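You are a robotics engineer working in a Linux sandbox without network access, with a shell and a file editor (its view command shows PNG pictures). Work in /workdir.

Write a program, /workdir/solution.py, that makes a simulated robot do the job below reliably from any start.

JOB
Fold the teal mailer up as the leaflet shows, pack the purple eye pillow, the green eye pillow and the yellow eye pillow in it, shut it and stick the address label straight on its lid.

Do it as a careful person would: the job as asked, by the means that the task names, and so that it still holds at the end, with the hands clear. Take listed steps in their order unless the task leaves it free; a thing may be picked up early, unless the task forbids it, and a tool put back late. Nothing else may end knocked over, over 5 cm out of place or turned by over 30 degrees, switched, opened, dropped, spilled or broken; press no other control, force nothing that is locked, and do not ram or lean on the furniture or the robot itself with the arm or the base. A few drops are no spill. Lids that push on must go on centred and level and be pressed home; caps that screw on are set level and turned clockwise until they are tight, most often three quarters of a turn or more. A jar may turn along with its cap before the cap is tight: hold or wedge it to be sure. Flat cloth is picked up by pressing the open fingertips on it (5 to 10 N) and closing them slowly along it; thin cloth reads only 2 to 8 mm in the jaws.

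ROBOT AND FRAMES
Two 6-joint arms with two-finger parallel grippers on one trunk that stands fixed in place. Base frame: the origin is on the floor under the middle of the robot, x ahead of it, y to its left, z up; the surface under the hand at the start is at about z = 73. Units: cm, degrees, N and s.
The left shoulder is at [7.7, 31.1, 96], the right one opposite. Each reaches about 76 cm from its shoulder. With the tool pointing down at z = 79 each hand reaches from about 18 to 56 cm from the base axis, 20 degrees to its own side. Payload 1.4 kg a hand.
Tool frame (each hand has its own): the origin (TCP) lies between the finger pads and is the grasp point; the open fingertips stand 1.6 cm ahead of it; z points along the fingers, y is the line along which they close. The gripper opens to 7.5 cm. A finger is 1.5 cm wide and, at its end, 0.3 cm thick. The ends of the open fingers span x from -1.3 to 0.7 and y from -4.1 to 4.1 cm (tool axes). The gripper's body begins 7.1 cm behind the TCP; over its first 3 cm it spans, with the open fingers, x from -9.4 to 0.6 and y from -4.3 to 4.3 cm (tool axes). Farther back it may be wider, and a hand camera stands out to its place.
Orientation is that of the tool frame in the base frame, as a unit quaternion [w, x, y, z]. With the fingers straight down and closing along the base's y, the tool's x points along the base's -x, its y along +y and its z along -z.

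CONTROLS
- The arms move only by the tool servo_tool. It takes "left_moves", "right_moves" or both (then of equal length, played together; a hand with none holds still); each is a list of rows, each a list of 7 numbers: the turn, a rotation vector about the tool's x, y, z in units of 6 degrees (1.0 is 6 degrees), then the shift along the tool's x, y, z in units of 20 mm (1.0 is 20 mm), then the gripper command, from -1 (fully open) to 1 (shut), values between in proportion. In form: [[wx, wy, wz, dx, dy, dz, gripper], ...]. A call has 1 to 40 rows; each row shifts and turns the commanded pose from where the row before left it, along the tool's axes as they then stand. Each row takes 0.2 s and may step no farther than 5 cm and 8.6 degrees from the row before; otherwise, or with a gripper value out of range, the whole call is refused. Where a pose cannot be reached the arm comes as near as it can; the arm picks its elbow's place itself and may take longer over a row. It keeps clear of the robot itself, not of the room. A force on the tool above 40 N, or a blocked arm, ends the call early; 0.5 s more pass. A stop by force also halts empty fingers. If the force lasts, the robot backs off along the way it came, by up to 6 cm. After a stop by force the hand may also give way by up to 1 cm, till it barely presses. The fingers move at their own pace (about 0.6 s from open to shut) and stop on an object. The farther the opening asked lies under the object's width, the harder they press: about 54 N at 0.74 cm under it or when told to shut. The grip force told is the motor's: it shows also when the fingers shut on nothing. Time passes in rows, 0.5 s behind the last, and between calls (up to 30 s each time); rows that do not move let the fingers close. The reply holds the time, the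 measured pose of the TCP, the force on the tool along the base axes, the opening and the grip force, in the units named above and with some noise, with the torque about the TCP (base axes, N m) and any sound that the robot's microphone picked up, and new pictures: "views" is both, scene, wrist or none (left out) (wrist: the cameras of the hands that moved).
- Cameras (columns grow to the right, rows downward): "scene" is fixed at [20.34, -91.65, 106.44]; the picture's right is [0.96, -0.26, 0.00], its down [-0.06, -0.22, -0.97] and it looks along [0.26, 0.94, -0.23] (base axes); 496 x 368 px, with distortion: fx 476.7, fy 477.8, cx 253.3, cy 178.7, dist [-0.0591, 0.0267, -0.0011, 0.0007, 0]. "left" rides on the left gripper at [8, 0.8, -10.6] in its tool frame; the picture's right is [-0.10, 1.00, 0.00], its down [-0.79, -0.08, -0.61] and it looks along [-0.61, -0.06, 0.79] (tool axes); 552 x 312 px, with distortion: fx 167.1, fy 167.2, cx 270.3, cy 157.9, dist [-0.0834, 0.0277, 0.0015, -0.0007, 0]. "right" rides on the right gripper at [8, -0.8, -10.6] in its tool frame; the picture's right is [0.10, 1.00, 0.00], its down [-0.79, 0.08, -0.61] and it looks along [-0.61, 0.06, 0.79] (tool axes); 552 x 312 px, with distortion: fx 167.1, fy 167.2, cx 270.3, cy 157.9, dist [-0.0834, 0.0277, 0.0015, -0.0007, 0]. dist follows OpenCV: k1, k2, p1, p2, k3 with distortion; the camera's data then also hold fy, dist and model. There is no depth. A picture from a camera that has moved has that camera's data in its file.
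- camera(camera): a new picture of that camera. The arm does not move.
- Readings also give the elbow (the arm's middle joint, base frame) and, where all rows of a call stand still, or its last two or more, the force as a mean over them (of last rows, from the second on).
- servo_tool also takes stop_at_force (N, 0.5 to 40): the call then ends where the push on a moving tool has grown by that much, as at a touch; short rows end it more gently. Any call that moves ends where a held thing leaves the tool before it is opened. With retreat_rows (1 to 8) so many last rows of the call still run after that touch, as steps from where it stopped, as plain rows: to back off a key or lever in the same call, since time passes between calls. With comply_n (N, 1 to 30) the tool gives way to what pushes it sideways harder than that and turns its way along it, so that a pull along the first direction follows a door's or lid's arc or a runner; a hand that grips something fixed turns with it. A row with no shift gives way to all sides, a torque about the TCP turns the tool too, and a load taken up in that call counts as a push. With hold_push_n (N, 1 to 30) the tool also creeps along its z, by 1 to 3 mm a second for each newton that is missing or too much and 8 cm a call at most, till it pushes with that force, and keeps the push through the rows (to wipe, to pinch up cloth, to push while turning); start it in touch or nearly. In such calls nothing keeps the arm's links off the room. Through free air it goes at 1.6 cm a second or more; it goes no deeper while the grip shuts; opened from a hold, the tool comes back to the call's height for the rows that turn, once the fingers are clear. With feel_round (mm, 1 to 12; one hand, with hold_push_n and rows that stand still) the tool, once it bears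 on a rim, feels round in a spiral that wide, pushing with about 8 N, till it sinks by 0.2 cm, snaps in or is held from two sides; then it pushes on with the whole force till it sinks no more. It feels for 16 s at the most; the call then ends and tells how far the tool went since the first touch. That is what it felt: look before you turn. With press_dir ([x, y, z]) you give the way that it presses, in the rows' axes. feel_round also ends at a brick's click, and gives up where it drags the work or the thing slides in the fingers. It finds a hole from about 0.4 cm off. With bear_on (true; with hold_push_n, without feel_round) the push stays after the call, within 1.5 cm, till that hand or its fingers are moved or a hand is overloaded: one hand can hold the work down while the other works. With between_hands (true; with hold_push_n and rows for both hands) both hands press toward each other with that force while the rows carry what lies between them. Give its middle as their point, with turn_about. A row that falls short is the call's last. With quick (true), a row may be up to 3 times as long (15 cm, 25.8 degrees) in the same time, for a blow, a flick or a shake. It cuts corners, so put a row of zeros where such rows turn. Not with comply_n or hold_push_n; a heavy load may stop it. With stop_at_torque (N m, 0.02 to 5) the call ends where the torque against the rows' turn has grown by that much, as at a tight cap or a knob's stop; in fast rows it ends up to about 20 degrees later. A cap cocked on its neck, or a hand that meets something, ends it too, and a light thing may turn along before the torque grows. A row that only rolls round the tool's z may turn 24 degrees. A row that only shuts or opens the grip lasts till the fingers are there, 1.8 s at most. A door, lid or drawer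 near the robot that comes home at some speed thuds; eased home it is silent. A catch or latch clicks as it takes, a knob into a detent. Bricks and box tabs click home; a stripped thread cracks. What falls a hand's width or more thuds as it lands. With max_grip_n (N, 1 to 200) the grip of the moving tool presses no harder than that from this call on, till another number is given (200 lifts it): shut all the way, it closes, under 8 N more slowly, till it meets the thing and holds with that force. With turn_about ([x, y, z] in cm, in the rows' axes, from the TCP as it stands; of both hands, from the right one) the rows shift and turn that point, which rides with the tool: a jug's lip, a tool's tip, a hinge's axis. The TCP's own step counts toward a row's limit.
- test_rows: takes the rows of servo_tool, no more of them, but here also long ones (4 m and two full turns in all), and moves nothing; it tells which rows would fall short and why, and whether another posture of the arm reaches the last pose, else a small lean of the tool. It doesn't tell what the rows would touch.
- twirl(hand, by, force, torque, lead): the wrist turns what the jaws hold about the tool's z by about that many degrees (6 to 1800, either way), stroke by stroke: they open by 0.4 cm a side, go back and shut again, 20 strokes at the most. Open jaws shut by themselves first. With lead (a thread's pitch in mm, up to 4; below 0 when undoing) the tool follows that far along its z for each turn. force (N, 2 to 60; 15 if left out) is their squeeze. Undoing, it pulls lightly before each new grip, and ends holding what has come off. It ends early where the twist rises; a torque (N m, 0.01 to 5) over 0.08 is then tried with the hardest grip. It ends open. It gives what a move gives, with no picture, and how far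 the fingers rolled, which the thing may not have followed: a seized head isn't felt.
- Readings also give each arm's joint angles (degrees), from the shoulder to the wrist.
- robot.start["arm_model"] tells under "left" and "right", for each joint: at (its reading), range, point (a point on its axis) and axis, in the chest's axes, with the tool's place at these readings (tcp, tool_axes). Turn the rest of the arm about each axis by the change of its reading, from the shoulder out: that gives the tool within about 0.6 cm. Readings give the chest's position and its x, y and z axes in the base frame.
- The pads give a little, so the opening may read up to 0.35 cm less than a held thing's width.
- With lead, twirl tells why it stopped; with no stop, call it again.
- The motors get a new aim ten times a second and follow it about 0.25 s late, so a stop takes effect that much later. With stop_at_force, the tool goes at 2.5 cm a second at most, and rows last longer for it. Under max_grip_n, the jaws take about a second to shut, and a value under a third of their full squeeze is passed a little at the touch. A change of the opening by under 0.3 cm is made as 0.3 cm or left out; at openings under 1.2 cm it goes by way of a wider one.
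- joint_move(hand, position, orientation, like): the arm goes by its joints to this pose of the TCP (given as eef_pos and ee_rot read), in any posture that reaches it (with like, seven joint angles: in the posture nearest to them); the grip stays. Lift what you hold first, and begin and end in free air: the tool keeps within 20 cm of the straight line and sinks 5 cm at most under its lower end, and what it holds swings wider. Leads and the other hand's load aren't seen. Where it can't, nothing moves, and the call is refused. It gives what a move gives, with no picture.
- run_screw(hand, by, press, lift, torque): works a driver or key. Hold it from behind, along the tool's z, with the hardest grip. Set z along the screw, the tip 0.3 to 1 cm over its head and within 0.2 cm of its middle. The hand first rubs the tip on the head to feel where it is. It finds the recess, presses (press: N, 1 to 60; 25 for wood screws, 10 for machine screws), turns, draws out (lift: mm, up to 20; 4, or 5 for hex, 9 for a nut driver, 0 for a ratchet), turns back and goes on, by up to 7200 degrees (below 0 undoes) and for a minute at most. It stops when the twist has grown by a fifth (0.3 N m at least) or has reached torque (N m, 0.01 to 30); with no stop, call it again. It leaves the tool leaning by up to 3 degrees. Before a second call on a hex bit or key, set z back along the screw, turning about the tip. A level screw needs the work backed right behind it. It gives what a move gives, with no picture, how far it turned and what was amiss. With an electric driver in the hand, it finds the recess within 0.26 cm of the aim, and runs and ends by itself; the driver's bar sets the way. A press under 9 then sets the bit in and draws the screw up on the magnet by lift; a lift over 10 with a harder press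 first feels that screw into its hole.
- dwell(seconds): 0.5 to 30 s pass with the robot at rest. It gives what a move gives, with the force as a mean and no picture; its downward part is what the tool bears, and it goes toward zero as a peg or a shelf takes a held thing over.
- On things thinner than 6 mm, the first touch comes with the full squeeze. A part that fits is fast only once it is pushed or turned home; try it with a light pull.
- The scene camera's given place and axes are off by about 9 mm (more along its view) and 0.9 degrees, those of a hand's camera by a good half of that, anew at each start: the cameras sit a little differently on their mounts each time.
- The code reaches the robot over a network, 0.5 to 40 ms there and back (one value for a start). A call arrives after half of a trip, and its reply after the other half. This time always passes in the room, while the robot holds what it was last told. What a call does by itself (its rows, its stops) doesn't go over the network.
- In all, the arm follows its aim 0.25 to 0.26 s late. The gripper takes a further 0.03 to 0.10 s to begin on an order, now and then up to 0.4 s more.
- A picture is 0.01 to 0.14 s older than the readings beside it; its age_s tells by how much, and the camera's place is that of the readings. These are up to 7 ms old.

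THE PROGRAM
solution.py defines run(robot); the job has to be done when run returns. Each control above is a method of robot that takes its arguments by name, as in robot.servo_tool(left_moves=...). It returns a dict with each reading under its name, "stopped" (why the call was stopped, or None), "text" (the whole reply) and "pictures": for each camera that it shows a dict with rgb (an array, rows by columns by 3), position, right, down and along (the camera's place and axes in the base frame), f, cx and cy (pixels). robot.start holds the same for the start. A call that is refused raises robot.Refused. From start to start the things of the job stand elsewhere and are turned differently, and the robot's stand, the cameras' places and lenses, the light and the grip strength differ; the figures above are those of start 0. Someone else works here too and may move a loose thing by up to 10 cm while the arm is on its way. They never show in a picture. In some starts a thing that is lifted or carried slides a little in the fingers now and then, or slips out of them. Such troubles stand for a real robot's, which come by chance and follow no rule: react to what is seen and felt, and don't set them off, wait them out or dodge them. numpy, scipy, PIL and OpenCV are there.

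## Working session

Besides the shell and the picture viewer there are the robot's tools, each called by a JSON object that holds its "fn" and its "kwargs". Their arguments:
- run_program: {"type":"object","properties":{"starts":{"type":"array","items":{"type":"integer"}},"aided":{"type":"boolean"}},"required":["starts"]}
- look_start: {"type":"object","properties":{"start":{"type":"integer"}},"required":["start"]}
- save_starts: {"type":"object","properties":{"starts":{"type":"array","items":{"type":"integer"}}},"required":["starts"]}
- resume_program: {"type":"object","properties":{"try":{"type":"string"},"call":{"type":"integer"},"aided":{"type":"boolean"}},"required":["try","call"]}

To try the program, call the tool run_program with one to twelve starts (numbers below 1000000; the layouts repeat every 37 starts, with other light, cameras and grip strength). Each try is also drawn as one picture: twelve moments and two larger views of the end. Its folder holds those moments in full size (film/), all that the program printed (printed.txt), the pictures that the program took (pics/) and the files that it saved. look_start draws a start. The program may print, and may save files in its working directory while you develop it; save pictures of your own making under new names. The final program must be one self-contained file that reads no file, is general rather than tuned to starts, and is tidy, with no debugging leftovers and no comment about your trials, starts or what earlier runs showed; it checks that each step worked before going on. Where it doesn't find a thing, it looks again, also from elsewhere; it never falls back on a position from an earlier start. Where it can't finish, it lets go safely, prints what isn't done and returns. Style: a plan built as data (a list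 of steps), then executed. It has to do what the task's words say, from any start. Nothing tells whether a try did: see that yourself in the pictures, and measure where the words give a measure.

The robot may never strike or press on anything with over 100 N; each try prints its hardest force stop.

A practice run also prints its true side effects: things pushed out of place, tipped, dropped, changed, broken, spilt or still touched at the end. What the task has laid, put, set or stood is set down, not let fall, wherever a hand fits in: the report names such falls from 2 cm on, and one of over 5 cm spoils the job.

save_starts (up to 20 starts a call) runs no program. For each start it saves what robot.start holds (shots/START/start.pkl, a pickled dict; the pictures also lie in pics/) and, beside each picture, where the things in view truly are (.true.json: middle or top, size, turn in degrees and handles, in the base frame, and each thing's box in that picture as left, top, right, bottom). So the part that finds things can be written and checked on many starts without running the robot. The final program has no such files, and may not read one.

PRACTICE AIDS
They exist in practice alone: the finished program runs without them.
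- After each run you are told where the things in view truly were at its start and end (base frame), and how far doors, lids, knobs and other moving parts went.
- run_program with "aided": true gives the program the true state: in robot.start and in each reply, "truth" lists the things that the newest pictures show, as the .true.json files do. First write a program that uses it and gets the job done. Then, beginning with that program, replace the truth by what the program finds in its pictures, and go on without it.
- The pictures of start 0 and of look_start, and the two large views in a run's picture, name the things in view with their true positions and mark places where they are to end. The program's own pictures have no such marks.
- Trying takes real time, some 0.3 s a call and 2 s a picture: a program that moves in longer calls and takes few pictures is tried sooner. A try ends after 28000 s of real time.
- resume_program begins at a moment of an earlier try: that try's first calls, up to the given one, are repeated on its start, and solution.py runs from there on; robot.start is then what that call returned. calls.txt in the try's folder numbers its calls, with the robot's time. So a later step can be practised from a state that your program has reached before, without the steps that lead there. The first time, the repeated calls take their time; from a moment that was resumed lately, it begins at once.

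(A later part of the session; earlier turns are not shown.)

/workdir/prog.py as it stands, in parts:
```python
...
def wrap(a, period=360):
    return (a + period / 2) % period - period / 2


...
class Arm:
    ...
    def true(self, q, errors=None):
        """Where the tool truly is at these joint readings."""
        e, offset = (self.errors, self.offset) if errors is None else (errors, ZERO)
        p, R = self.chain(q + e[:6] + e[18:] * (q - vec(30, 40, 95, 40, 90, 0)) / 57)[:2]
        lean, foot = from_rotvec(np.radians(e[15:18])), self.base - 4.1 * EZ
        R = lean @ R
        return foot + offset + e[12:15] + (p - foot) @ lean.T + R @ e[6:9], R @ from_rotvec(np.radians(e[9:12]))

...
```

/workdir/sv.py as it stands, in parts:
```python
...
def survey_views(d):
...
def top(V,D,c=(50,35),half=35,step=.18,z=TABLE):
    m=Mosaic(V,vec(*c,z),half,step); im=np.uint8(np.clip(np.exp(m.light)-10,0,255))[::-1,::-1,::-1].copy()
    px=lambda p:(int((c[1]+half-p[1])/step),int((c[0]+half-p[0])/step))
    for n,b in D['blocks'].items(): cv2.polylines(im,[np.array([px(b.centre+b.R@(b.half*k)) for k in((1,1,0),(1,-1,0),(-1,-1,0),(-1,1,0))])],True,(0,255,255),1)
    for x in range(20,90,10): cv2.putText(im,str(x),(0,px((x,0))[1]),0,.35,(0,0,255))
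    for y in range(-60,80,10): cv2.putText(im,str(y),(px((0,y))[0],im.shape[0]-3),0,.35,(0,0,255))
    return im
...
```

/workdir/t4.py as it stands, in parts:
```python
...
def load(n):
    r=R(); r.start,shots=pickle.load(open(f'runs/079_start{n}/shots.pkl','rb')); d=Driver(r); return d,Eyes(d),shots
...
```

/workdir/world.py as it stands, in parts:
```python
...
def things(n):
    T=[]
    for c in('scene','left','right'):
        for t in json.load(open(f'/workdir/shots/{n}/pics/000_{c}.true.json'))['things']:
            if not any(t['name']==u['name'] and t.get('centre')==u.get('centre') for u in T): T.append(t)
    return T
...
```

```bash
cd /workdir; cat src/2*; cat P.py; cat dry2.py world.py; ls shots | wc -l; python3 - <<'E'
import json
d=json.load(open('shots/3/pics/000_scene.true.json'))
print(json.dumps(d)[:2500])
E
```

```text
# ---------------------------------------------------------------- the arms

STIFFNESS = vec(80, 80, 80, 10, 10, 10)
PLAY = vec(.22, .32, .3, .28, .3, .25)
RANGE = vec((-148, 173), (-88, 118), (22, 175), (-88, 88), (2, 178), (-118, 118))
UPPER, FORE, LINK, WRIST = 26.4, vec(-6, 0, 24.5), 7.39, vec(4.4, 0, 16.63)
FINGER, PALM, MOTOR, CAMERA, JOINT, FOREARM, UPPER_ARM = range(7)
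# Spread of the errors of joint zeros, tool shift and turn, shoulder shift and turn, and joint scales.
ERROR_SPREAD = np.repeat([3, .1, .3, .7, .6, .8], [6, 3, 3, 3, 3, 6])


def hand_balls(opening, side):
    """Balls (x, y, z, radius, part) that fill the hand, in the tool frame."""
    balls = []
    for z, back, thick in ((1.3, -.9, .35), (0, -1.6, .6), (-1.5, -2.6, 1), (-3, -4, 1.4), (-4.5, -5.6, 1.9),
                           (-6, -7.6, 2.4)):
        r = max(thick / 2, .3)
        balls += [(x, k * (opening + thick) / 2, z, r, FINGER)
                  for k in (-1, 1) for x in np.linspace(back + r, .6 - r, max(2, int((.6 - back) / 1.2)))]
    balls += [(x, y, -8.6, 1.6, PALM) for x in (-7.9, -5.5, -3.3, -.9) for y in (-3.3, -1.1, 1.1, 3.3)]
    balls += [(-4.4, 0, z, 3, MOTOR) for z in (-12, -14.5, -17, -19)]
    balls += [(x, 0, -11, 1, CAMERA) for x in (0, 2, 4, 6)] + [(8.5, .8 * side, -11.2, 1.8, CAMERA)]
    return np.array(balls)


class Arm:
    """Kinematics of one arm, both as its motors read it and as it truly stands."""

    def __init__(self, chest, hand):
        self.side = SIDE[hand]
        self.base = vec(*chest) + vec(6, 30 * self.side, 0)
        self.errors, self.offset, self.load = np.zeros(len(ERROR_SPREAD)), ZERO, np.zeros((0, 5))

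    def chain(self, q):
        """Tool place and orientation as read, and a point on and the direction of each joint's axis."""
        q, k = np.moveaxis(q, -1, 0), self.side
        R1 = rot(EZ, -k * q[0])
        R2, R3, R4 = (R1 @ rot(EY, a) for a in np.cumsum(q[1:4], 0))
        R = R4 @ rot(EX, k * (90 - q[4])) @ rot(EZ, -k * q[5])
        P2 = self.base + 2 * R1[..., 0]
        P3 = P2 + UPPER * R2[..., 2]
        P4 = P3 + R3 @ FORE
        P5 = P4 + LINK * R4[..., 2]
        points = np.stack([P2 * 0 + self.base, P2, P3, P4, P5, P5], -2)
        axes = np.stack([-k * R1[..., 2], R1[..., 1], R1[..., 1], R1[..., 1], -k * R4[..., 0], -k * R[..., 2]], -2)
        return P5 + R @ WRIST, R, points, axes

    def inverse(self, p, R):
        """The joint angles at which the tool is read at this pose."""
        C, k, fore = p - R @ WRIST - self.base, self.side, norm(FORE)
        yaw = np.degrees(np.arctan2(C[..., 1], C[..., 0]))
        M = rot(EZ, -yaw) @ R
        pitch = np.degrees(np.arctan2(M[..., 0, 2], M[..., 2, 2]) + np.pi / 4) % 360 - 45
        r, z = norm(C[..., :2]) - 2 - LINK * sind(pitch), C[..., 2] - LINK * cosd(pitch)
        bend = np.arccos(np.clip((r * r + z * z - UPPER ** 2 - fore ** 2) / (2 * UPPER * fore), -1, 1))
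        q2 = np.degrees(np.arctan2(r, z) - np.arctan2(fore * np.sin(bend), UPPER + fore * np.cos(bend)))
        q3 = np.degrees(bend - np.arctan2(FORE[0], FORE[2]))
        q5 = 90 + k * np.degrees(np.arcsin(np.clip(M[..., 1, 2], -1, 1)))
        q6 = -k * np.degrees(np.arctan2(M[..., 1, 0], M[..., 1, 1]))
        return np.stack([-k * yaw, q2, q3, pitch - q2 - q3, q5, q6], -1)

    def true(self, q, errors=None):
        """Where the tool truly is at these joint readings."""
        e, offset = (self.errors, self.offset) if errors is None else (errors, ZERO)
        p, R = self.chain(q + e[:6] + e[18:] * (q - vec(30, 40, 95, 40, 90, 0)) / 57)[:2]
        lean, foot = from_rotvec(np.radians(e[15:18])), self.base - 4.1 * EZ
        R = lean @ R
        return foot + offset + e[12:15] + (p - foot) @ lean.T + R @ e[6:9], R @ from_rotvec(np.radians(e[9:12]))

    def solve(self, p, R):
        """The joint readings at which the tool truly has this pose."""
        aim_p, aim_R = p, R
        for _ in range(5):
            q = self.inverse(aim_p, aim_R)
            got_p, got_R = self.true(q)
            aim_p, aim_R = aim_p + p - got_p, R @ flip(got_R) @ aim_R
        return q

    def nearest(self, p, R, at=ZERO):
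        """As solve, but within the joints' ranges: the tool point `at` keeps its place and the orientation gives."""
        q, low, high = self.solve(p, R), RANGE[:, 0] + 2.5, RANGE[:, 1] - 2.5
        if ((q >= low) & (q <= high)).all():
            return q
        for _ in range(12):
            q = np.clip(q, low, high)
            (got_p, got_R), (points, axes) = self.true(q), self.chain(q)[2:]
            place = got_p + got_R @ at
            miss = np.concatenate([p + R @ at - place, 2 * to_rotvec(R @ flip(got_R))], -1)
            J = np.concatenate([np.cross(axes, place[..., None, :] - points), 2 * axes], -1)
            free = np.ones(q.shape, bool)
            for _ in range(3):
                K = J * free[..., None]
                step = np.linalg.solve(K @ flip(K) + .02 * np.eye(6), K @ miss[..., None])[..., 0]
                free &= ~((q <= low) & (step < 0) | (q >= high) & (step > 0))
            q = q + np.clip(np.degrees(step) * free, -15, 15)
        return np.clip(q, low, high)

    def joints(self, way):
        return self.nearest(way.point(), way.R, way.at)

    def miss(self, q, way):
        """By how many cm and degrees the tool misses a waypoint."""
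        p, R = self.true(q)
        return norm(way.p - p - R @ way.at), np.degrees(norm(to_rotvec(way.R @ R.T)))

    @staticmethod
    def margin(q):
        return np.minimum(q - RANGE[:, 0], RANGE[:, 1] - q).min(-1)

    def sag(self, q, way, share):
        """How far the soft joints must be commanded beyond q to exert that share of a waypoint's load."""
        p, R, points, axes = self.chain(q)
        levers = np.cross(axes, (p + R @ way.at)[..., None, :] - points) / 100
        return np.degrees((levers @ way.F + axes @ way.T) * share / STIFFNESS)

    def balls(self, q, opening):
        """Centres, radii and parts of balls that fill the arm."""
        p, R = self.true(q)
        points, axes = (np.moveaxis(a, -2, 0)[..., None, :] for a in self.chain(q)[2:])
        hand, t = np.r_[hand_balls(opening, self.side), self.load], np.linspace(0, 1, 8)[:, None]
        along = unit(points[3] - points[2])
        knee = points[2] + along * 1.4 + np.cross(along, axes[2]) * 5.8
        centres = [p[..., None, :] + hand[:, :3] @ flip(R), points[4] + self.side * 5.45 * axes[4], points[3],
                   knee + (points[3] - knee) * t, points[1] + (points[2] - points[1]) * t]
        return (np.concatenate(centres, -2), np.r_[hand[:, 3], 3.4, 4, [3.3] * 8, [3.8] * 8],
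                np.r_[hand[:, 4], JOINT, JOINT, [FOREARM] * 8, [UPPER_ARM] * 8])


def clearance(balls, other=None, card=None, blocks=None, fingers=False):
    """Room to spare at each posture, by obstacle. The fingers may touch the card unless `fingers` is set."""
    C, r, part = balls
    room = {'table': np.where(part > FINGER, C[..., 2] - 1.2, 999) - TABLE,
            'shelf': np.hypot(np.maximum(C[..., 0] - 16.5, 0), np.maximum(C[..., 2] - 83.4, 0)) - 1.8,
            'shoulder': norm(np.maximum(np.abs(np.abs(C) - vec(8, 30, 90)) - vec(7, 5, 9), 0)) - 1.2}
    room['shelf'][..., part >= FOREARM] = room['shoulder'][..., part >= JOINT] = 99
    if other is not None:
        room['arm'] = (norm(C[..., None, :] - other[0]) - other[1]).min(-1) - 2.2
    if card is not None:
        room['card'] = np.where(fingers | (part > FINGER), card.query(C)[0] - .5, 99)
    for name, block in (blocks or {}).items():
        room[name] = block.distance(C) - block.room
    return {name: (d - r).min(-1) for name, d in room.items()}


class Driver:
    """Leads the arms through waypoints, allowing for their calibration, softness and friction."""

    def __init__(self, robot):
        self.robot, self.last, self.clicks, self.adrift = robot, robot.start, 0, set()
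        self.arm = {h: Arm(robot.start['chest position'], h) for h in HANDS}
        self.command, self.way, self.aim, self.lead, self.trim = {}, {}, {}, {}, {}
        for h in HANDS:
            self.restart(h, self.opening(h))

    def reading(self, h):
        return vec(*self.last[h + '_eef_pos']), Rotation.from_quat(np.roll(self.last[h + '_ee_rot'], -1)).as_matrix()

    def q(self, h):
        return self.arm[h].inverse(*self.reading(h))

    def pose(self, h):
        return self.arm[h].true(self.q(h))

    def point(self, h, at):
        p, R = self.pose(h)
        return p + R @ at

    def opening(self, h):
        return self.last[h + '_opening']

    def force(self, h):
        return vec(*self.last[h + '_ft_force'])

    def balls(self, h):
        return self.arm[h].balls(self.q(h), self.opening(h))

    def restart(self, h, opening):
        """Go on from where the arm is."""
        self.command[h], self.aim[h], self.way[h] = self.reading(h), self.q(h), Way(*self.pose(h), opening)
        self.lead[h], self.trim[h] = np.zeros(6), np.zeros(6)

    def recalibrate(self, h, errors):
        self.arm[h].errors = errors
        self.way[h] = Way(*self.arm[h].true(self.aim[h]), self.way[h].o)

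    def set_offset(self, h, offset):
        self.way[h], self.arm[h].offset = self.way[h].but(offset - self.arm[h].offset), offset

    def heard(self, reply):
        self.last = reply
        self.clicks += reply['text'].count('click')
        return reply

    def wait(self, seconds):
        self.heard(self.robot.dwell(seconds=seconds))

    def leg(self, h, end, q_end, rows):
        """The poses to command, row by row, on the way to the next waypoint."""
        arm, start, t = self.arm[h], self.way[h], np.arange(1, rows + 1)[:, None] / rows
        if end.joint:
            Q, self.trim[h] = self.aim[h] + (q_end - self.aim[h]) * t, np.zeros(6)
        else:
            R = start.R @ from_rotvec(to_rotvec(start.R.T @ end.R) * t)
            Q = arm.nearest(start.point(end.at) * (1 - t) + end.p * t - R @ end.at, R, end.at)
        lead = []
        for step in np.diff(Q, axis=0, prepend=[self.aim[h]]):
            self.lead[h] = np.clip(self.lead[h] + 1.5 * step, -PLAY, PLAY)
            lead.append(self.lead[h])
        self.way[h], self.aim[h] = end, q_end
        places, turns = arm.chain(Q + lead + self.trim[h] + arm.sag(Q, start, 1 - t) + arm.sag(Q, end, t))[:2]
        return [(p, R, end.o) for p, R in zip(places, turns)]

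    def goals(self, ways, speed, turn):
        ends = {h: [self.arm[h].joints(w) for w in ws] for h, ws in ways.items()}
        for h, ws in ways.items():
            if any((self.arm[h].miss(q, w) > vec(1.5, 25)).any() for q, w in zip(ends[h], ws)):
                raise Trouble(f'the {h} hand cannot reach')
        goals = {h: [] for h in ways}
        for i in range(len(next(iter(ways.values())))):
            seconds = .2
            for h, ws in ways.items():
                a, b = self.way[h], ws[i]
                seconds = max(seconds, np.abs(ends[h][i] - self.aim[h]).max() / max(turn, 40), norm(b.F - a.F) / 20,
                              norm(b.p - a.point(b.at)) / speed, np.degrees(norm(to_rotvec(a.R.T @ b.R))) / turn)
            for h, ws in ways.items():
                end = ws[i].but(o=self.way[h].o if ws[i].o is None else ws[i].o, joint=ws[i].joint)
                goals[h] += self.leg(h, end, ends[h][i], int(np.ceil(seconds * 5 - 1e-3)))
        return goals

    def rows(self, goals):
        """The servo rows that lead through these commanded poses, and the goal that each row serves."""
        rows, now, serves = {h: [] for h in goals}, dict(self.command), []
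        for i in range(len(next(iter(goals.values())))):
            steps = {h: (g[i][0] - now[h][0], to_rotvec(now[h][1].T @ g[i][1])) for h, g in goals.items()}
            n = int(max(max(norm(d) / 4.8, np.degrees(norm(w)) / 8.4) for d, w in steps.values())) + 1
            serves += [i] * n
            for h, (d, w) in steps.items():
                grip = np.clip(1 - goals[h][i][2] / 3.75, -1, 1)
                rows[h] += [np.r_[np.degrees(w) / 6 / n, d @ now[h][1] @ from_rotvec(w * j / n) / n / 2, grip].tolist()
                            for j in range(n)]
                now[h] = goals[h][i][:2]
        return rows, serves

    def move(self, ways, speed=10, turn=35, hold=0, grip=None):
        """Move one hand, or both together, through a waypoint or a list of them."""
        ways = {h: w if isinstance(w, list) else [w] for h, w in ways.items()}
        goals = {h: g + g[-1:] * hold for h, g in self.goals(ways, speed, turn).items()}
        for _ in range(6):
            stop, done = self.play(goals, {'max_grip_n': grip} if grip else {})
            if not stop:
                self.command.update({h: g[-1][:2] for h, g in goals.items()})
                return self.synchronise(*self.adrift)
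            if 'held thing' not in stop:
                break
            # Card that slides through the fingers on purpose ends the call too: play the remaining rows.
            goals = {h: g[done:] for h, g in goals.items()}
            self.command.update({h: g[0][:2] for h, g in goals.items()})
            self.synchronise(*HANDS)
        self.wait(1)
        for h in HANDS:
            self.restart(h, self.way[h].o)
        self.synchronise(*HANDS)
        raise Trouble(stop)

    def play(self, goals, options):
        """Gives the reason, if the rows were cut short, and the goal at which that was."""
        rows, serves = self.rows(goals)
        for first in range(0, len(serves), 40):
            part = {h + '_moves': r[first:first + 40] for h, r in rows.items()}
            reply = self.heard(self.robot.servo_tool(**part, **options))
            stop = reply['stopped'] or ('a pose is out of reach' if 'out of reach' in reply['text'] else '')
            if stop:
                row = re.search(r'row (\d+)', stop)
                return stop, serves[min(first + int(row[1]) - 1 if row else first, len(serves) - 1)]
        return None, None

    def synchronise(self, *hands):
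        """Rows are steps from the commanded pose, which is unknown after a stop: give that pose outright."""
        for h in hands:
            p, R = self.command[h]
            try:
                self.heard(self.robot.joint_move(hand=h, position=p.tolist(), like=self.last[h + '_joint angles'],
                                                 orientation=np.roll(Rotation.from_matrix(R).as_quat(), 1).tolist()))
                self.adrift.discard(h)
            except self.robot.Refused:
                self.adrift.add(h)

    def settle(self, h, tolerance=.15):
        """Trim away what the hand has come to rest off its waypoint."""
        way = self.way[h]
        for _ in range(3):
            miss, twist = self.arm[h].miss(self.q(h), Way(*self.arm[h].true(self.aim[h])))
            if miss < tolerance and twist < 6 * tolerance:
                break
            self.trim[h] = self.trim[h] + self.aim[h] - self.q(h)
            self.move({h: way.but()})


import sys; sys.path.insert(0,'/workdir')
from dev import *
def run(robot): play(robot)
"""Kinematic dry run over layouts."""
import dev; from dev import *; from dry import Mock; from world import world
class Dry(Job):
    extra=False; tag=''
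    def survey(s):
        s.blocks={'things': Block((45, 0, TABLE + 3), 0, (60, 140, 10), 0)}; s.home(*HANDS); s.card,s.blocks=world(s.driver.robot.r.n); s.bad={}
        leg=s.driver.leg; s.driver.q=lambda h:s.driver.aim[h]
        def watch(h,end,q_end,rows):
            q0=s.driver.aim[h]; out=leg(h,end,q_end,rows); arm=s.arm[h]; Q=np.array([arm.inverse(p,R) for p,R,o in out]); g=OTHER[h]
            room=clearance(arm.balls(Q if end.joint else q_end[None],end.o),s.arm[g].balls(s.driver.aim[g],s.way[g].o),None,{n:b for n,b in s.blocks.items() if n not in COLOURS or 'pack' not in s.tag and 'clear' not in s.tag})
            room={k:v.min()+{'table':1.1,'arm':1,'shelf':.5,'label':1}.get(k,.7) for k,v in room.items()}; room['turn']=2-arm.miss(q_end,end)[1]
            room.update({'card-'+n:b.distance(s.card.cloud()).min() for n,b in s.blocks.items()})
            for k,v in room.items():
                if v<0: key=(s.tag,h[0],k); s.bad[key]=min(s.bad.get(key,0),round(v,1))
            return out
        s.driver.leg=watch
    def look(s,*h,**k): s.driver.robot.r.pics+=len(h)+1; return True
    def gap(s,h,e): return e
    def choose_sites(s): super().choose_sites(); s.acts.append(' '.join('%d,%d,%d'%tuple(s.sites[k]) for k in ('flat',RIGHT)))
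    def lower_lid(s): s.card.angle["lid"]=56; w=s.way[RIGHT]; s.move(RIGHT,w.turned(s.card.at(6.65,0,6.66),rot(s.card.towards(0,-1),26))); s.card.angle["lid"]=74
    def clicked(s,b): return True
    def see_pillow(s,c): return True
    def see_label(s): return True
    def choose(s,h,make,*c,**k):
        r=super().choose(h,make,*c,**k)
        if c[-1][-1]==-135: s.acts.append(str(r))
        return r
    def views(s,*c): return []
    def check_label(s): s.watch(on_lid(s.card,0),s.card.axes())
    def transfer(s,c,spots,st):
        p=s.blocks[c]; ok=super().transfer(c,spots,st)
        if ok and len(spots)>1: s.acts.append(f'{p.centre[:2].round().astype(int)}>{s.blocks[c].centre[:2].round().astype(int)}{s.blocks[c].yaw}')
        return ok
    def drag(s,c): s.acts.append('drag%s'%s.blocks[c].centre[:2].round().astype(int)); super().drag(c)
    def route(s,h,*a):
        v=super().route(h,*a)
        if prog.LAST[1]>.5 and hasattr(s,'bad'): s.bad[s.tag,h[0],'route']=-round(prog.LAST[1],1)
        return v
prog.find_label=lambda *a:None
def dry(n):
    m=Mock(n); s=Dry(Proxy(m)); s.acts=[]; t=time.time()
    try:
        for name,steps,after,_ in PLAN:
            for step,*args in steps+after: s.tag=' '.join([step]+[a[0] for a in args if isinstance(a,str)]); getattr(s,step)(*args)
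    except Trouble as e: print('  TROUBLE',s.tag,e)
    return f'{n} {m.t:.0f}s {m.calls}c {m.pics}p {time.time()-t:.0f}cpu '+' '.join(s.acts)+' | '+'; '.join(f'{" ".join(k)} {v}' for k,v in s.bad.items())
if __name__=='__main__':
    os.makedirs('/tmp/mock',exist_ok=True); os.chdir('/tmp/mock')
    for n in sys.argv[1:]: print(dry(int(n)),flush=True)
from prog import *
import json
def things(n):
    T=[]
    for c in('scene','left','right'):
        for t in json.load(open(f'/workdir/shots/{n}/pics/000_{c}.true.json'))['things']:
            if not any(t['name']==u['name'] and t.get('centre')==u.get('centre') for u in T): T.append(t)
    return T
def world(n):
    T=things(n); m=[t for t in T if t['name']=='teal mailer'][0]; card=Card(*m['centre'][:2],m['yaw']+90); B={}
    for c,t in zip(COLOURS,[t for t in T if t['name']=='eye pillow']): B[c]=Block(t['centre'],wrap(t['yaw']+90,180),PILLOW,0)
    t=[t for t in T if t['name']=='address label'][0]; B['label']=Block(t['centre'],t['yaw']+90,LABEL,2.5); B['feeder']=feeder_under(B['label'])
    F=[t['centre'] for t in T if t['name']=='foam insert']; far=card.cloud()[:,0].max()
    edge=min(e for e in(15,20.5,25,30) if e+50>far)
    y=min([y for y in(38,44,48,54,58) if y>max(card.centre[1]+49,max(B[c].centre[1]+abs(sind(B[c].yaw))*5.9+6 for c in COLOURS))] or [60])
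    c=F[0] if F else (edge+16.5,y,75.3); B['foam']=Block(vec(*c)-1.5*EY,0,FOAM)
    B['stand']=Block((max(65,far+1)+10.3,-2,83),0,(20,44,20),0)
    return card,B
40
{"time_s": 0.0, "things": [{"name": "teal mailer", "centre": [34.8, -10.9, 73.1], "size": [21.6, 13.3, 0.3], "yaw": -100.0, "tilt": 0, "foot_top_z": [73.0, 73.3], "box": [183, 208, 260, 271]}, {"name": "eye pillow", "centre": [26.4, 17.5, 73.9], "size": [5.4, 11.8, 1.8], "yaw": 16.0, "tilt": 0, "foot_top_z": [73.0, 74.8], "box": [166, 164, 198, 187]}, {"name": "teal mailer inside", "top": [35.2, -10.9, 73.3], "size": [17.2, 10.6], "yaw": -100.0}, {"name": "eye pillow", "centre": [40.4, 30.9, 73.9], "size": [5.4, 11.8, 1.8], "yaw": -179.0, "tilt": 0, "foot_top_z": [73.0, 74.8], "box": [217, 142, 240, 161]}, {"name": "eye pillow", "centre": [56.2, 21.0, 73.9], "size": [5.4, 11.8, 1.8], "yaw": -171.0, "tilt": 0, "foot_top_z": [73.0, 74.8], "box": [275, 152, 307, 173]}, {"name": "address label", "centre": [48.4, -39.2, 80.5], "size": [6.0, 9.0, 0.0], "yaw": -93.0, "tilt": 0, "foot_top_z": [80.4, 80.6], "box": [310, 279, 387, 314]}, {"name": "teal mailer front wall", "centre": [25.0, -9.1, 73.1], "moves": "turns", "axis": [0.17, 0.98, 0.0], "pivot": [28.2, -9.7, 73.1], "now": 0.0, "shut_open": [90.0, 0.0], "box": [147, 208, 199, 270]}, {"name": "foam insert", "centre": [36.7, 43.5, 75.3], "size": [5.6, 23.4, 4.6], "yaw": -89.0, "tilt": 0, "foot_top_z": [73.0, 77.6], "box": [173, 120, 251, 145]}, {"name": "teal mailer back wall", "centre": [44.5, -12.6, 73.1], "moves": "turns", "axis": [-0.17, -0.98, 0.0], "pivot": [41.3, -12.0, 73.1], "now": -0.0, "shut_open": [90.0, 0.0], "box": [259, 209, 297, 271]}, {"name": "teal mailer right outer wall", "centre": [32.3, -24.7, 73.1], "moves": "turns", "axis": [-0.98, 0.17, 0.0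], "pivot": [32.9, -21.5, 73.1], "now": 0.0, "shut_open": [90.0, 0.0], "box": [177, 270, 261, 297]}, {"name": "teal mailer right front ear", "centre": [22.8, -22.5, 73.1], "handles": [[22.8, -24.9, 73.1]], "moves": "turns", "axis": [-0.98, 0.17, 0.0], "pivot": [23.1, -19.5, 73.1], "now": -0.0, "shut_open": [90.0, 0.0], "box": [145, 268, 182, 294]}, {"name": "teal mailer left outer wall", "centre": [37.2, 3.0, 73.1], "moves": "turns", "axis": [0.98, -0.17, 0.0], "pivot": [36.6, -0.2, 73.1], "now": 0.0, "shut_open": [90.0, 0.0], "box": [198, 194, 259, 208]}, {"name": "teal mailer left front ear", "centre": [27.5, 4.1, 73.1], "handles": [[28.3, 6.5, 73.1]], "moves": "turns", "axis": [0.98, -0.17, 0.0], "pivot": [26.8, 1.2, 73.1], "now": -0.0, "shut_open": [90.0, 0.0], "box": [170, 196, 200, 209]}, {"name": "teal mailer right wall top", "centre": [31.7, 
```

```bash
cd /workdir; python3 - <<'E'
from world import *
import collections
names=collections.Counter()
for n in range(37):
    T=things(n)
    for t in T:
        if 'teal' not in t['name']: names[t['name']]+=1
print(names)
for n in range(37):
    T=things(n)
    s=''
    for t in T:
        if t['name'] in('teal mailer','eye pillow','address label') or 'teal' in t['name']: continue
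        c=t.get('centre') or t.get('top')
        s+=f" {t['name'][:6]}({c[0]:.0f},{c[1]:.0f})"
    P=[t for t in T if t['name']=='eye pillow']
    m=[t for t in T if t['name']=='teal mailer'][0]
    print(n,'M(%.0f,%.0f,%.0f)'%(*m['centre'][:2],wrap(m['yaw']+90,360)),' '.join('(%.0f,%.0f,%.0f)'%(*t['centre'][:2],wrap(t['yaw']+90,180)) for t in P),s)
E
```

```text
Counter({'eye pillow': 111, 'address label': 37, 'foam insert': 17, 'gift tray': 7, 'cheek plate': 7, 'tear bar': 4, 'guide rod': 4, 'bar holder': 4, 'label feeder': 2, 'lavender tube': 1, 'cheek holder': 1})
0 M(37,-10,4) (33,30,-82) (45,27,-74) (62,17,41)  foam i(37,44) gift t(37,62)
1 M(40,2,-20) (28,29,-28) (49,38,-44) (66,41,77)  foam i(42,58)
2 M(35,-10,14) (31,36,-59) (41,22,-88) (56,19,43) 
3 M(35,-11,-10) (26,18,-74) (40,31,-89) (56,21,-81)  foam i(37,44) gift t(37,62)
4 M(40,-2,28) (33,31,76) (44,32,66) (59,31,9) 
5 M(36,0,-10) (30,38,66) (44,36,89) (60,21,-4) 
6 M(42,-8,0) (43,34,-70) (65,34,-49) (60,18,-36)  foam i(47,48) tear b(38,-63) guide (43,-63) bar ho(41,-63) gift t(47,67) cheek (57,-60)
7 M(32,4,7) (28,37,56) (41,33,-85) (58,38,-75)  foam i(37,54)
8 M(31,4,6) (52,29,-27) (22,42,-62) (38,41,48) 
9 M(40,-2,-18) (31,27,-81) (47,26,1) (63,20,83)  foam i(42,48)
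10 M(39,-5,9) (32,34,27) (47,35,-68) (62,37,-83)  tear b(34,-58) guide (38,-58) bar ho(36,-58) foam i(42,54) cheek (52,-55) cheek (52,-58)
11 M(36,5,31) (28,37,20) (39,34,84) (53,38,-45) 
12 M(37,-8,-5) (32,20,56) (50,23,75) (65,18,79) 
13 M(37,-3,-7) (28,24,-89) (57,20,-74) (44,24,-20) 
14 M(43,-2,-34) (34,34,56) (57,37,46) (69,22,-53)  foam i(42,48)
15 M(40,-2,12) (37,35,19) (51,31,-90) (65,28,74) 
16 M(32,-4,-29) (25,26,71) (39,28,-61) (54,24,-52) 
17 M(30,-16,1) (23,20,89) (34,23,80) (46,11,56) 
18 M(41,-1,1) (32,33,80) (44,34,84) (63,30,11)  tear b(34,-58) guide (38,-58) bar ho(36,-58) label (53,-34)
19 M(41,-11,0) (37,23,-38) (47,37,78) (52,21,-17) 
20 M(28,-1,-4) (22,36,81) (35,36,59) (44,21,-19) 
21 M(42,4,-20) (33,37,-64) (48,39,-89) (65,21,80)  foam i(42,54)
22 M(29,-11,17) (27,26,39) (45,31,32) (49,16,-73) 
23 M(44,-8,-27) (38,26,1) (63,25,-55) (65,11,44)  foam i(47,38) gift t(47,57)
24 M(39,-8,18) (33,31,-65) (50,23,-87) (61,33,3)  foam i(42,48)
25 M(34,-13,16) (27,22,67) (38,18,-73) (54,22,-88)  foam i(37,44) gift t(37,62) lavend(54,50)
26 M(35,-19,3) (33,18,13) (46,15,-68) (62,10,76)  foam i(42,38) gift t(42,57)
27 M(32,13,-2) (29,45,-23) (58,33,-66) (45,41,-88) 
28 M(40,-12,-20) (33,27,-60) (45,30,-62) (56,15,-48) 
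29 M(33,-8,20) (30,27,63) (42,24,-80) (54,29,-53)  foam i(37,44)
30 M(37,-1,2) (28,32,78) (41,34,16) (61,28,72)  foam i(37,54) gift t(37,72)
31 M(41,-2,-15) (32,33,62) (43,38,-85) (57,33,28)  guide (38,-58) tear b(34,-58) bar ho(36,-58) cheek (52,-55) cheek (52,-58) cheek (52,-62) cheek (52,-60) label (56,-37) cheek (52,-65)
32 M(32,8,16) (27,43,-32) (42,41,86) (54,47,-13)  foam i(37,58)
33 M(36,4,17) (32,41,66) (44,46,-55) (64,37,-73) 
34 M(39,-7,-24) (32,30,-71) (44,33,-73) (62,26,86) 
35 M(40,1,-34) (36,43,3) (44,32,-90) (53,34,-65) 
36 M(33,-8,-19) (27,29,-90) (39,28,-67) (55,23,71)  foam i(37,48)
```

```bash
cd /workdir; cat sv.py; ls runs | grep -v '^0[0-8]' | tr '\n' ' '; grep -n "class Block" -A22 src/1*
```

```text
"""survey views of a run; sv.py cols scale run... draws top-down mosaics"""
import sys,json; sys.path.insert(0,'/workdir')
from dev import *
from PIL import Image
def survey_views(d):
    st=sorted(glob.glob(f'/workdir/runs/{d}/state*.pkl'))[1]; D=pickle.load(open(st,'rb'))[0]; n=int(st[-8:-4]); eyes=D['eyes']; V=[]
    for f in sorted(glob.glob(f'/workdir/runs/{d}/pics/*.png')):
        i,c=os.path.basename(f)[:-4].split('_')
        if not 0<int(i)<=n: continue
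        pic=json.load(open(f[:-3]+'json')); pic['rgb']=np.array(Image.open(f).convert('RGB')); s=Shot.__new__(Shot); s.camera,s.picture=c,pic
        s.stand={h:(eyes.driver.arm[h].joints(home(h)),7.5) for h in HANDS}
        if c!=SCENE:
            e,A=given_pose(pic); R=A@eyes.mount[c][1].T; s.stand[c]=(eyes.driver.arm[c].inverse(e-R@eyes.mount[c][0],R),7.5)
        V.append(eyes.view(s))
    return V,D
def top(V,D,c=(50,35),half=35,step=.18,z=TABLE):
    m=Mosaic(V,vec(*c,z),half,step); im=np.uint8(np.clip(np.exp(m.light)-10,0,255))[::-1,::-1,::-1].copy()
    px=lambda p:(int((c[1]+half-p[1])/step),int((c[0]+half-p[0])/step))
    for n,b in D['blocks'].items(): cv2.polylines(im,[np.array([px(b.centre+b.R@(b.half*k)) for k in((1,1,0),(1,-1,0),(-1,-1,0),(-1,1,0))])],True,(0,255,255),1)
    for x in range(20,90,10): cv2.putText(im,str(x),(0,px((x,0))[1]),0,.35,(0,0,255))
    for y in range(-60,80,10): cv2.putText(im,str(y),(px((0,y))[0],im.shape[0]-3),0,.35,(0,0,255))
    return im
if __name__=='__main__':
    cols=int(sys.argv[1]); T=[]
    for d in sys.argv[2:]:
        im=top(*survey_views(d.replace('_','_start'))); cv2.putText(im,d,(20,14),0,.5,(255,0,255),2); T.append(im)
    T+=[T[0]*0]*(-len(T)%cols); cv2.imwrite('/workdir/v/a.png',np.vstack([np.hstack(T[i:i+cols]) for i in range(0,len(T),cols)]))
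090_start27 091_start12 091_start30 091_start5 092_start12 093_start5 094_start5 095_start5 096_start5 097_start10 097_start11 097_start13 097_start14 097_start16 097_start17 097_start3 097_start4 097_start7 097_start9 098_start14 099_start14 100_start14 101_start14 102_start14 103_start14 104_start14 105_start14 116:class Block:
117-    """An obstacle, to be passed at a distance of `room`."""
118-
119-    def __init__(self, centre, yaw, size, room=1.):
120-        self.centre, self.yaw, self.half, self.room = vec(*centre), yaw, vec(*size) / 2, room
121-        self.R = rot(EZ, yaw)
122-
123-    def distance(self, points):
124-        d = np.abs((points - self.centre) @ self.R) - self.half
125-        return norm(np.maximum(d, 0)) + np.minimum(d.max(-1), 0)
126-
127-
```

```bash
cd /workdir; python3 - <<'E'
from sv import *
T=[]
for d in ['097_start3','097_start10','097_start14','097_start17']:
    V,D=survey_views(d); im=top(V,D,c=(50,35),half=36,step=.12); cv2.putText(im,d,(20,14),0,.5,(255,0,255),2); T.append(im)
cv2.imwrite('v/a.png',np.vstack([np.hstack(T[:2]),np.hstack(T[2:])]))
E
```

```text
(no output)
```

View /workdir/v/a.png

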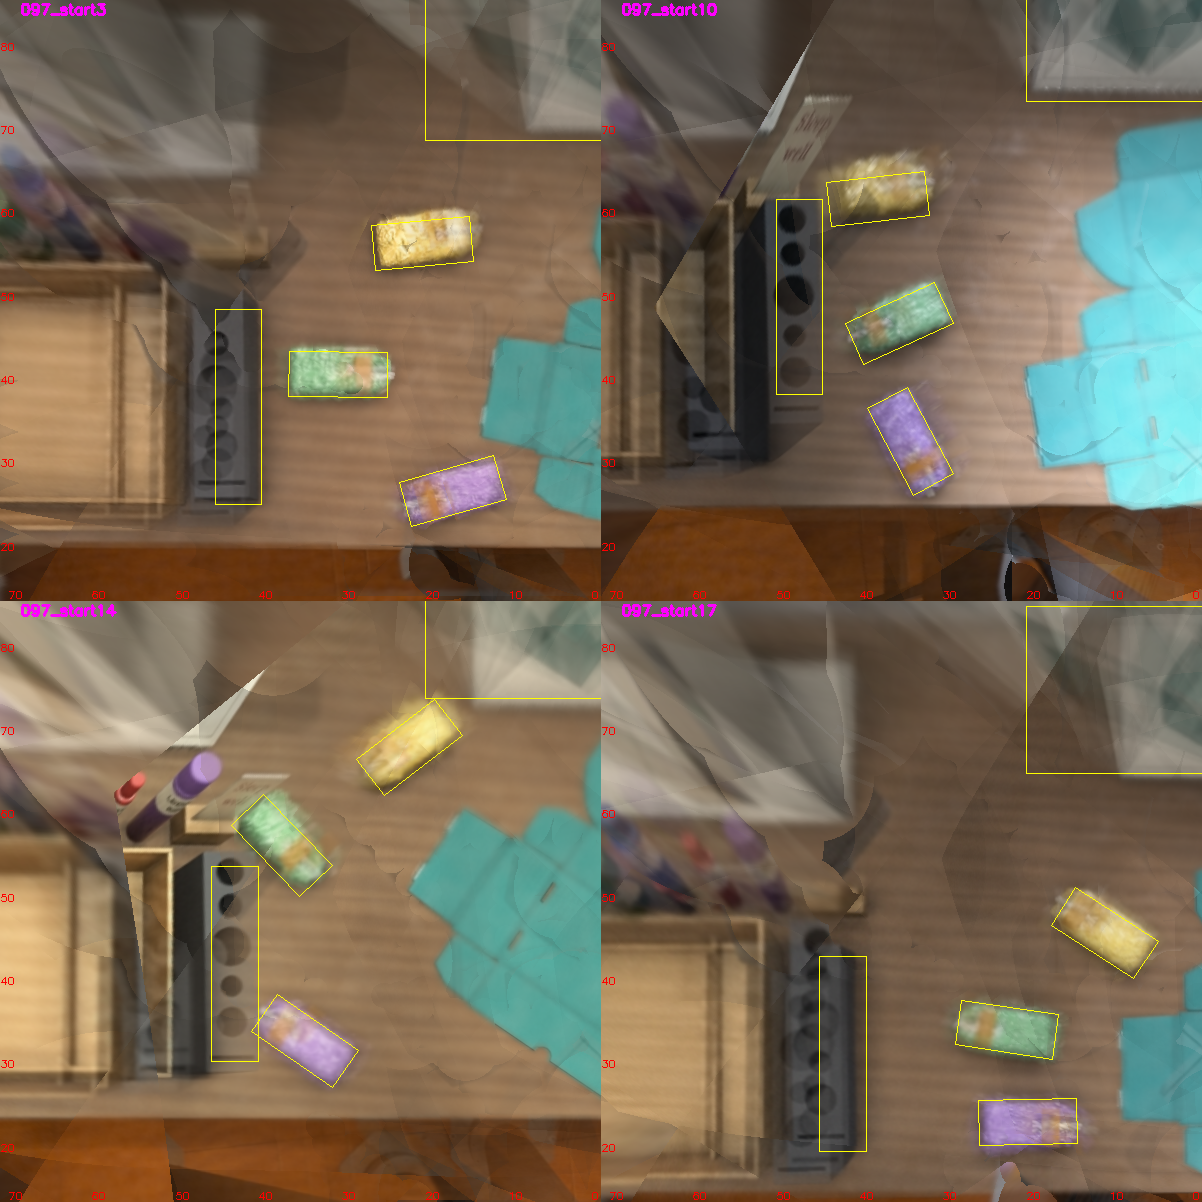

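```bash
cd /workdir; ls runs/097_start3 | head -20; ls runs/097_start3/pics | head -8; python3 - <<'E'
import json,glob,pickle,collections
from prog import *
for d in sorted(glob.glob('runs/097_start*')):
    S={}
    for f in sorted(glob.glob(d+'/pics/*.true.json'))[:30]:
        for t in json.load(open(f))['things']:
            if 'teal' in t['name'] or 'pillow' in t['name']: continue
            S.setdefault(t['name'],t)
    print(d,len(S))
    if 'foam insert' in S:
        c=np.array(S['foam insert']['centre'])
        for n,t in S.items():
            p=np.array(t.get('centre') or t.get('top'))
            print('   ',n,(p-c*(1,1,0)).round(1),t.get('size'),t.get('yaw'),t.get('foot_top_z'))
        break
E
grep -n "truth" dev.py | head
```

```text
calls.txt
film
film.png
log.txt
look028.pkl
look030.pkl
look032.pkl
look034.pkl
look036.pkl
look038.pkl
look040.pkl
look042.pkl
look044.pkl
look046.pkl
look048.pkl
look050.pkl
look052.pkl
look054.pkl
look056.pkl
look058.pkl
000_left.json
000_left.png
000_right.json
000_right.png
000_scene.json
000_scene.png
003_scene.json
003_scene.png
runs/097_start10 0
runs/097_start11 0
runs/097_start13 0
runs/097_start14 0
runs/097_start16 0
runs/097_start17 0
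runs/097_start3 0
runs/097_start4 0
runs/097_start7 0
runs/097_start9 0
1:"""Development wrapper: logging, truth comparison, resuming."""
14:    def __init__(s,robot,n=0): s.r=robot; s.start=robot.start; s.Refused=robot.Refused; s.n=n; s.truth={}; s.pillows=[]; s.pics=0; s.clock=robot.start['clock']; s.said=set(); s.was={}
19:                T=r.get('truth') or []; T=T['things'] if isinstance(T,dict) else T
20:                s.truth.update({t['name'].replace('teal mailer ',''):t for t in T}); s.pillows=[t for t in T if t['name']=='eye pillow']
36:        m=s.P.truth.get('teal mailer')
42:        super().survey(); m=s.P.truth.get('teal mailer')
46:    def views(s,*cams): s.P.truth={}; s.seen=super().views(*cams); return s.seen
48:        before,unsure,rivals=s.card,dict(s.unsure),s.rivals; t0=time.process_time(); ok=super().look(*hands,aim=aim,**k); T=s.P.truth; tp=s.true_place(); f=prog.LAST[0]
57:        s.P.truth={}; n=s.P.pics
59:        T=s.P.truth; log(f'   note#{n}',tag,s.true_place(),T.get('teal mailer',{}).get('tilt'),' '.join(f'{short(n)}={T[k]["now"]:.0f}' for n,k in TRUE.items() if k in T and abs(T[k]['now'])>3 and not(n in TRAY and abs(T[k]['now']-90)<(3 if 'ear' in n or 'left' in n else 0.0))))
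```

```bash
cd /workdir; cat dev.py; cat runs/097_start3/log.txt | head -12 | cut -c1-250; ls runs/097_start3 | grep -v "look\|state"
```

```text
"""Development wrapper: logging, truth comparison, resuming."""
import sys,pickle,glob,time,traceback,os
sys.path.insert(0,'/workdir')
import prog
from prog import *
np.set_printoptions(precision=1,suppress=True,linewidth=200)
TRUE={'front':'front wall','back':'back wall','lid':'lid','tuck':'tuck flap'}
for w in HANDS: TRUE.update({f'{w} front ear':w+' front ear',f'{w} back ear':w+' back ear',f'{w} outer':w+' outer wall',f'{w} top':w+' wall top',f'{w} inner':w+' inner wall',f'{w} wing':w+' lid wing'})
def short(n): return n if ' ' not in n else n[0].upper()+''.join(w[0] for w in n.split()[1:])
def log(*a):
    with open('log.txt','a') as f: print(*[round(x,2) if isinstance(x,float) else x for x in a],file=f)
class Proxy:
    loud=30
    def __init__(s,robot,n=0): s.r=robot; s.start=robot.start; s.Refused=robot.Refused; s.n=n; s.truth={}; s.pillows=[]; s.pics=0; s.clock=robot.start['clock']; s.said=set(); s.was={}
    def __getattr__(s,name):
        def call(**k):
            s.n+=1; r=getattr(s.r,name)(**k); s.clock=r.get('clock',s.clock); s.pics+=len(r.get('pictures') or ()) if name=='camera' else 0
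            if name=='camera':
                T=r.get('truth') or []; T=T['things'] if isinstance(T,dict) else T
                s.truth.update({t['name'].replace('teal mailer ',''):t for t in T}); s.pillows=[t for t in T if t['name']=='eye pillow']
                for t in T:
                    if t['name'] in('address label','foam insert') and 'centre' in t:
                        if norm(vec(*t['centre'])-s.was.setdefault(t['name'],t['centre']))>.5: log('    MOVED',t['name'],s.was[t['name']],t['centre']); s.was[t['name']]=t['centre']
            if r.get('stopped'): log('    STOP',r['stopped'][:70],'of',len(k.get('left_moves') or k.get('right_moves') or ()))
            for h in HANDS:
                if name=='servo_tool' and h+'_moves' in k and norm(vec(*r[h+'_ft_force']))>s.loud: log(f'    force[{s.n}]',h,vec(*r[h+'_ft_force']).round())
            for l in r['text'].split('\n'):
                if any(w in l for w in('leant','click','thud','crack','out of reach','fell short','struck')) and l not in s.said: log('    !!',l[:130]); s.said.add(l)
            return r
        return call
class Dev(Job):
    gauge=None; extra=True
    @property
    def P(s): return s.driver.robot
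    def true_place(s):
        m=s.P.truth.get('teal mailer')
        if m and s.gauge:
            e,t=s.gauge; return np.r_[e[:2]+(rot(EZ,e[2]-t[2])@vec(*(vec(*m['centre'][:2])-t[:2]),0))[:2],wrap(m['yaw']+90+e[2]-t[2])]
    def to_mine(s,p):
        e,t=s.gauge; return vec(*e[:2],0)+rot(EZ,e[2]-t[2])@(vec(*p)-vec(*t[:2],0))
    def survey(s):
        super().survey(); m=s.P.truth.get('teal mailer')
        if m: s.gauge=s.card.place(),vec(*m['centre'][:2],m['yaw']+90)
        log('   card',s.card.place(),'true',s.gauge and s.gauge[1],{n:(*b.centre[:2].round().astype(int).tolist(),round(b.yaw)) for n,b in s.blocks.items()})
    def choose_sites(s): super().choose_sites(); log('   sites',{k:v.tolist() for k,v in s.sites.items()})
    def views(s,*cams): s.P.truth={}; s.seen=super().views(*cams); return s.seen
    def look(s,*hands,aim=None,**k):
        before,unsure,rivals=s.card,dict(s.unsure),s.rivals; t0=time.process_time(); ok=super().look(*hands,aim=aim,**k); T=s.P.truth; tp=s.true_place(); f=prog.LAST[0]
        ang={n:T[k]['now'] for n,k in TRUE.items() if k in T}
        txt=' '.join(f'{short(n)}={ang[n]:.0f}'+(f'({s.card.angle[n]:.0f})' if abs(ang[n]-s.card.angle[n])>3.5 else '') if n in ang else f'{short(n)}=?{s.card.angle[n]:.0f}' for n in NAMES[1:] if (abs(ang[n])>3 or abs(s.card.angle[n])>3 if n in ang else not T and abs(s.card.angle[n])>3) and not(n in ang and 'top' in n or n in ang and abs(ang[n]-90)<6 and abs(s.card.angle[n]-90)<6 and n in TRAY and s.card.angle[n.split()[0]+' outer' if ' ' in n else 'left outer']>80))
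        tilt=T.get('teal mailer',{}).get('tilt',0)
        log(f'   look#{s.P.pics-len(s.seen)}',''.join(h[0] for h in hands),'' if ok else 'UNSEEN',f'{f.matched}/{f.missed}',s.card.place(),'err' if tp is not None else '',(s.card.place()-tp) if tp is not None else '',f'tilt {tilt}' if tilt>1 else '',txt,('off '+str(s.arm[aim].offset)) if aim and norm(s.arm[aim].offset)>.25 else '')
        pickle.dump(dict(card=before,rivals=rivals,unsure=unsure,after=s.card,views=[pack(v) for v in s.seen],fitted=[(v.p,v.R) for v in f.views],true=(tp,ang)),open(f'look{s.P.pics-len(s.seen):03d}.pkl','wb'))
        return ok
    def note(s,tag,*hands,cams=(SCENE,)):
        """extra pictures and the true state, without the program learning from them"""
        s.P.truth={}; n=s.P.pics
        for c in cams: s.eyes.shoot(c)
        T=s.P.truth; log(f'   note#{n}',tag,s.true_place(),T.get('teal mailer',{}).get('tilt'),' '.join(f'{short(n)}={T[k]["now"]:.0f}' for n,k in TRUE.items() if k in T and abs(T[k]['now'])>3 and not(n in TRAY and abs(T[k]['now']-90)<(3 if 'ear' in n or 'left' in n else 0.0))))
        for h in hands: w=s.way[h]; log('      ',h,'err',s.driver.point(h,w.at)-w.p,'rot',np.degrees(to_rotvec(s.driver.pose(h)[1]@w.R.T)),'o',s.driver.opening(h),'F',vec(*s.driver.last[h+'_ft_force']).round(),*(('q',s.driver.q(h).round()) if Arm.margin(s.driver.q(h))<10 else ()))
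    def trace(s,step,*args,cams=(SCENE,RIGHT),skip=0):
        move=s.driver.move; n=[0]
        def traced(ways,*a,**k):
            move(ways,*a,**k); n[0]+=1
            if n[0]>skip: s.note(f'{step} {n[0]}',*ways,cams=cams)
        s.driver.move=traced
        try: getattr(s,step)(*args)
        except Trouble as e: log('  TROUBLE',e)
        finally: del s.driver.move
    def gap(s,h,e):
        o=super().gap(h,e); s.gaps.append(o); return o
    def hold_down(s,*a):
        super().hold_down(*a); w=s.way[RIGHT]; log('   pin err',s.driver.point(RIGHT,w.at)-w.p)
    def pinch_up(s,h,way,*a):
        ok=super().pinch_up(h,way,*a); log('   pinch',ok,s.gaps); s.gaps=[]; return ok
    def route(s,h,goal,opening):
        v=super().route(h,goal,opening)
        if prog.LAST[1]>.3: log('   route short',prog.LAST[1])
        return v
    def see_pillow(s,c):
        ok=super().see_pillow(c); b=s.blocks[c]; t=min(s.P.pillows,key=lambda t:norm(s.to_mine(t['centre'])-b.centre),default=None) if s.gauge else None
        log(f'   pillow#{s.P.pics-1}',c,ok,b.centre,round(b.yaw),*(('err',b.centre-s.to_mine(t['centre']),round(wrap(b.yaw-t['yaw']-90,180)),'tilt',t['tilt']) if t else ())); return ok
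    def see_label(s):
        ok=super().see_label(); b=s.blocks['label']; t=s.P.truth.get('address label')
        log(f'   label#{s.P.pics-1}',ok,b.centre,round(b.yaw),*(('err',b.centre-s.to_mine(t['centre']),round(wrap(b.yaw-t['yaw']-90,180))) if t and s.gauge else ())); return ok
    def carry_pillow(s,c,way,goal): ok=super().carry_pillow(c,way,goal); log('   carried',c,way.p,'->',goal.p,ok,s.gaps); s.gaps=[]; return ok
    def latch_side(s,h):
        s.note('rolled',h,cams=(SCENE,h)); super().latch_side(h); log('   latch',s.gaps,s.way[h].F); s.gaps=[]; s.note('latched',h,cams=(SCENE,h))
    def see_hold(s):
        h=s.held[RIGHT]; super().see_hold(); log(f'   hold#{s.P.pics-1}',vec(*h),'->',vec(*s.held[RIGHT]),'label',{k:v for k,v in s.P.truth.get('address label',{}).items() if k in('yaw','tilt')})
    def check_label(s):
        try: super().check_label()
        finally:
            t,f=s.P.truth.get('address label'),prog.LAST[2]; o=on_lid(s.card,0)
            log(f'   LABEL#{s.P.pics-1}',f and((f.centre-o)@s.card.axes(),f.yaw),'true',t and s.gauge and((s.to_mine(t['centre'])-o)@s.card.axes(),round(wrap(t['yaw']+90+s.gauge[0][2]-s.gauge[1][2]-s.card.yaw,180),1),t['tilt'],t['foot_top_z']))
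    def drag(s,c): log('   drag',c); super().drag(c)
def pack(v):
    v=copy.copy(v); v.rgb=np.float16(v.rgb); v.coarse=None; return v
def unpack(v):
    v=copy.copy(v); v.rgb=np.float32(v.rgb); return v
def find_label(*a,f=prog.find_label): prog.LAST[2]=f(*a); return prog.LAST[2]
prog.find_label=find_label
prog.LAST=[None,0,None]; _track=prog.track
def track(*a): prog.LAST[0]=_track(*a); return prog.LAST[0]
prog.track=track
def dump(job,where):
    P=job.driver.robot; keep=job.driver.last; job.driver.robot=None; job.seen=None; job.driver.last={k:v for k,v in keep.items() if k not in('pictures','truth')}
    pickle.dump((job.__dict__,where),open(f'state{P.n:04d}.pkl','wb')); job.driver.robot=P; job.driver.last=keep
def play(robot,resume=None,until=None,cls=Dev,attempts=None,then=None):
    where=(0,0); t0=time.time()
    if resume:
        d,n=resume; job=cls.__new__(cls); job.__dict__,where=pickle.load(open(glob.glob(f'/workdir/runs/{d}/state{n:04d}.pkl')[0],'rb')); job.driver.robot=Proxy(robot,n)
    else: job=cls(Proxy(robot))
    job.gaps=[]; P=job.driver.robot; job.driver.__dict__.setdefault('adrift',set()); job.__dict__.setdefault('rivals',[])
    if resume: job.driver.last=robot.start if 'left_eef_pos' in robot.start else job.driver.last
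    if then: return then(job)
    for i,(name,steps,after,done) in enumerate(PLAN):
        if i<where[0]: continue
        if until is not None and i>until: break
        for attempt in range(attempts or ATTEMPTS):
            j=0
            try:
                if attempt: log('  RECOVER'); job.recover()
                if attempt and done and job.bent(*done): log('  done already'); break
                for j,(step,*args) in enumerate(steps+after):
                    if not attempt and (i,j)<where: continue
                    dump(job,(i,j)); log(f'[{P.n}] t={P.clock:.0f} {i}.{j}',step,*[a for a in args if isinstance(a,str)]); job.gaps=[]; P.said=set()
                    getattr(job,step)(*args)
                    if job.gaps: log('   gaps',job.gaps)
                break
            except (Trouble,robot.Refused) as e:
                log('  TROUBLE',e,job.gaps); job.extra and job.note('trouble',cams=(SCENE,*HANDS))
                if j>=len(steps): job.recover(); break
            except Exception: log(traceback.format_exc()); print('crash',name); return
        else: print('gave up:',name); log('GAVE UP',round(time.time()-t0),'s real'); return
    dump(job,(i,0)); job.extra and job.note('end',cams=(SCENE,)); log(f'[{P.n}] END t={P.clock:.0f}',round(time.time()-t0),'s real')
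[0] t=0 0.0 survey
   card [ 35.1 -11.4 -10.6] true [ 34.8 -10.9 -10. ] {'purple': (27, 17, -74), 'green': (41, 30, -91), 'yellow': (57, 20, -84), 'label': (49, -40, -4), 'feeder': (52, -40, -4), 'leaflet': (79, -2, 0), 'foam': (37, 42, 0)}
[52] t=77 0.1 choose_sites
   sites {'flat': [35.5, -4.0, 8.0], 'front': [41.0, -8.0, 0.0], 'right': [39.5, 0.0, 0.0], 'left': [41.0, -8.0, 0.0], 'pack': [39.5, 0.0, 0.0], 'lid': [48.0, 0.0, 0.0], 'shut': [45.0, 2.0, 8.0]}
[52] t=77 1.0 clear_pillows
   pillow#26 purple True [27.2 16.4 73.9] -75 err [ 0.2 -0.7  0. ] -1 tilt 0
   carried purple [27.2 16.4 73.4] -> [54.5 36.  73.4] True [5.14, 5.14, 5.16]
   pillow#27 green True [41.2 30.1 73.9] -89 err [ 0.1 -0.2  0. ] 0 tilt 0
   carried green [41.2 30.1 73.4] -> [37.  32.  73.4] True [5.1, 5.1, 5.1]
[73] t=124 1.1 home left
[74] t=126 2.0 prise right right inner
   look#28 r  271/12 [ 35.1 -11.5 -10.5] err [-0. -0.  0.]   
calls.txt
film
film.png
log.txt
pics
printed.txt
solution.py
```

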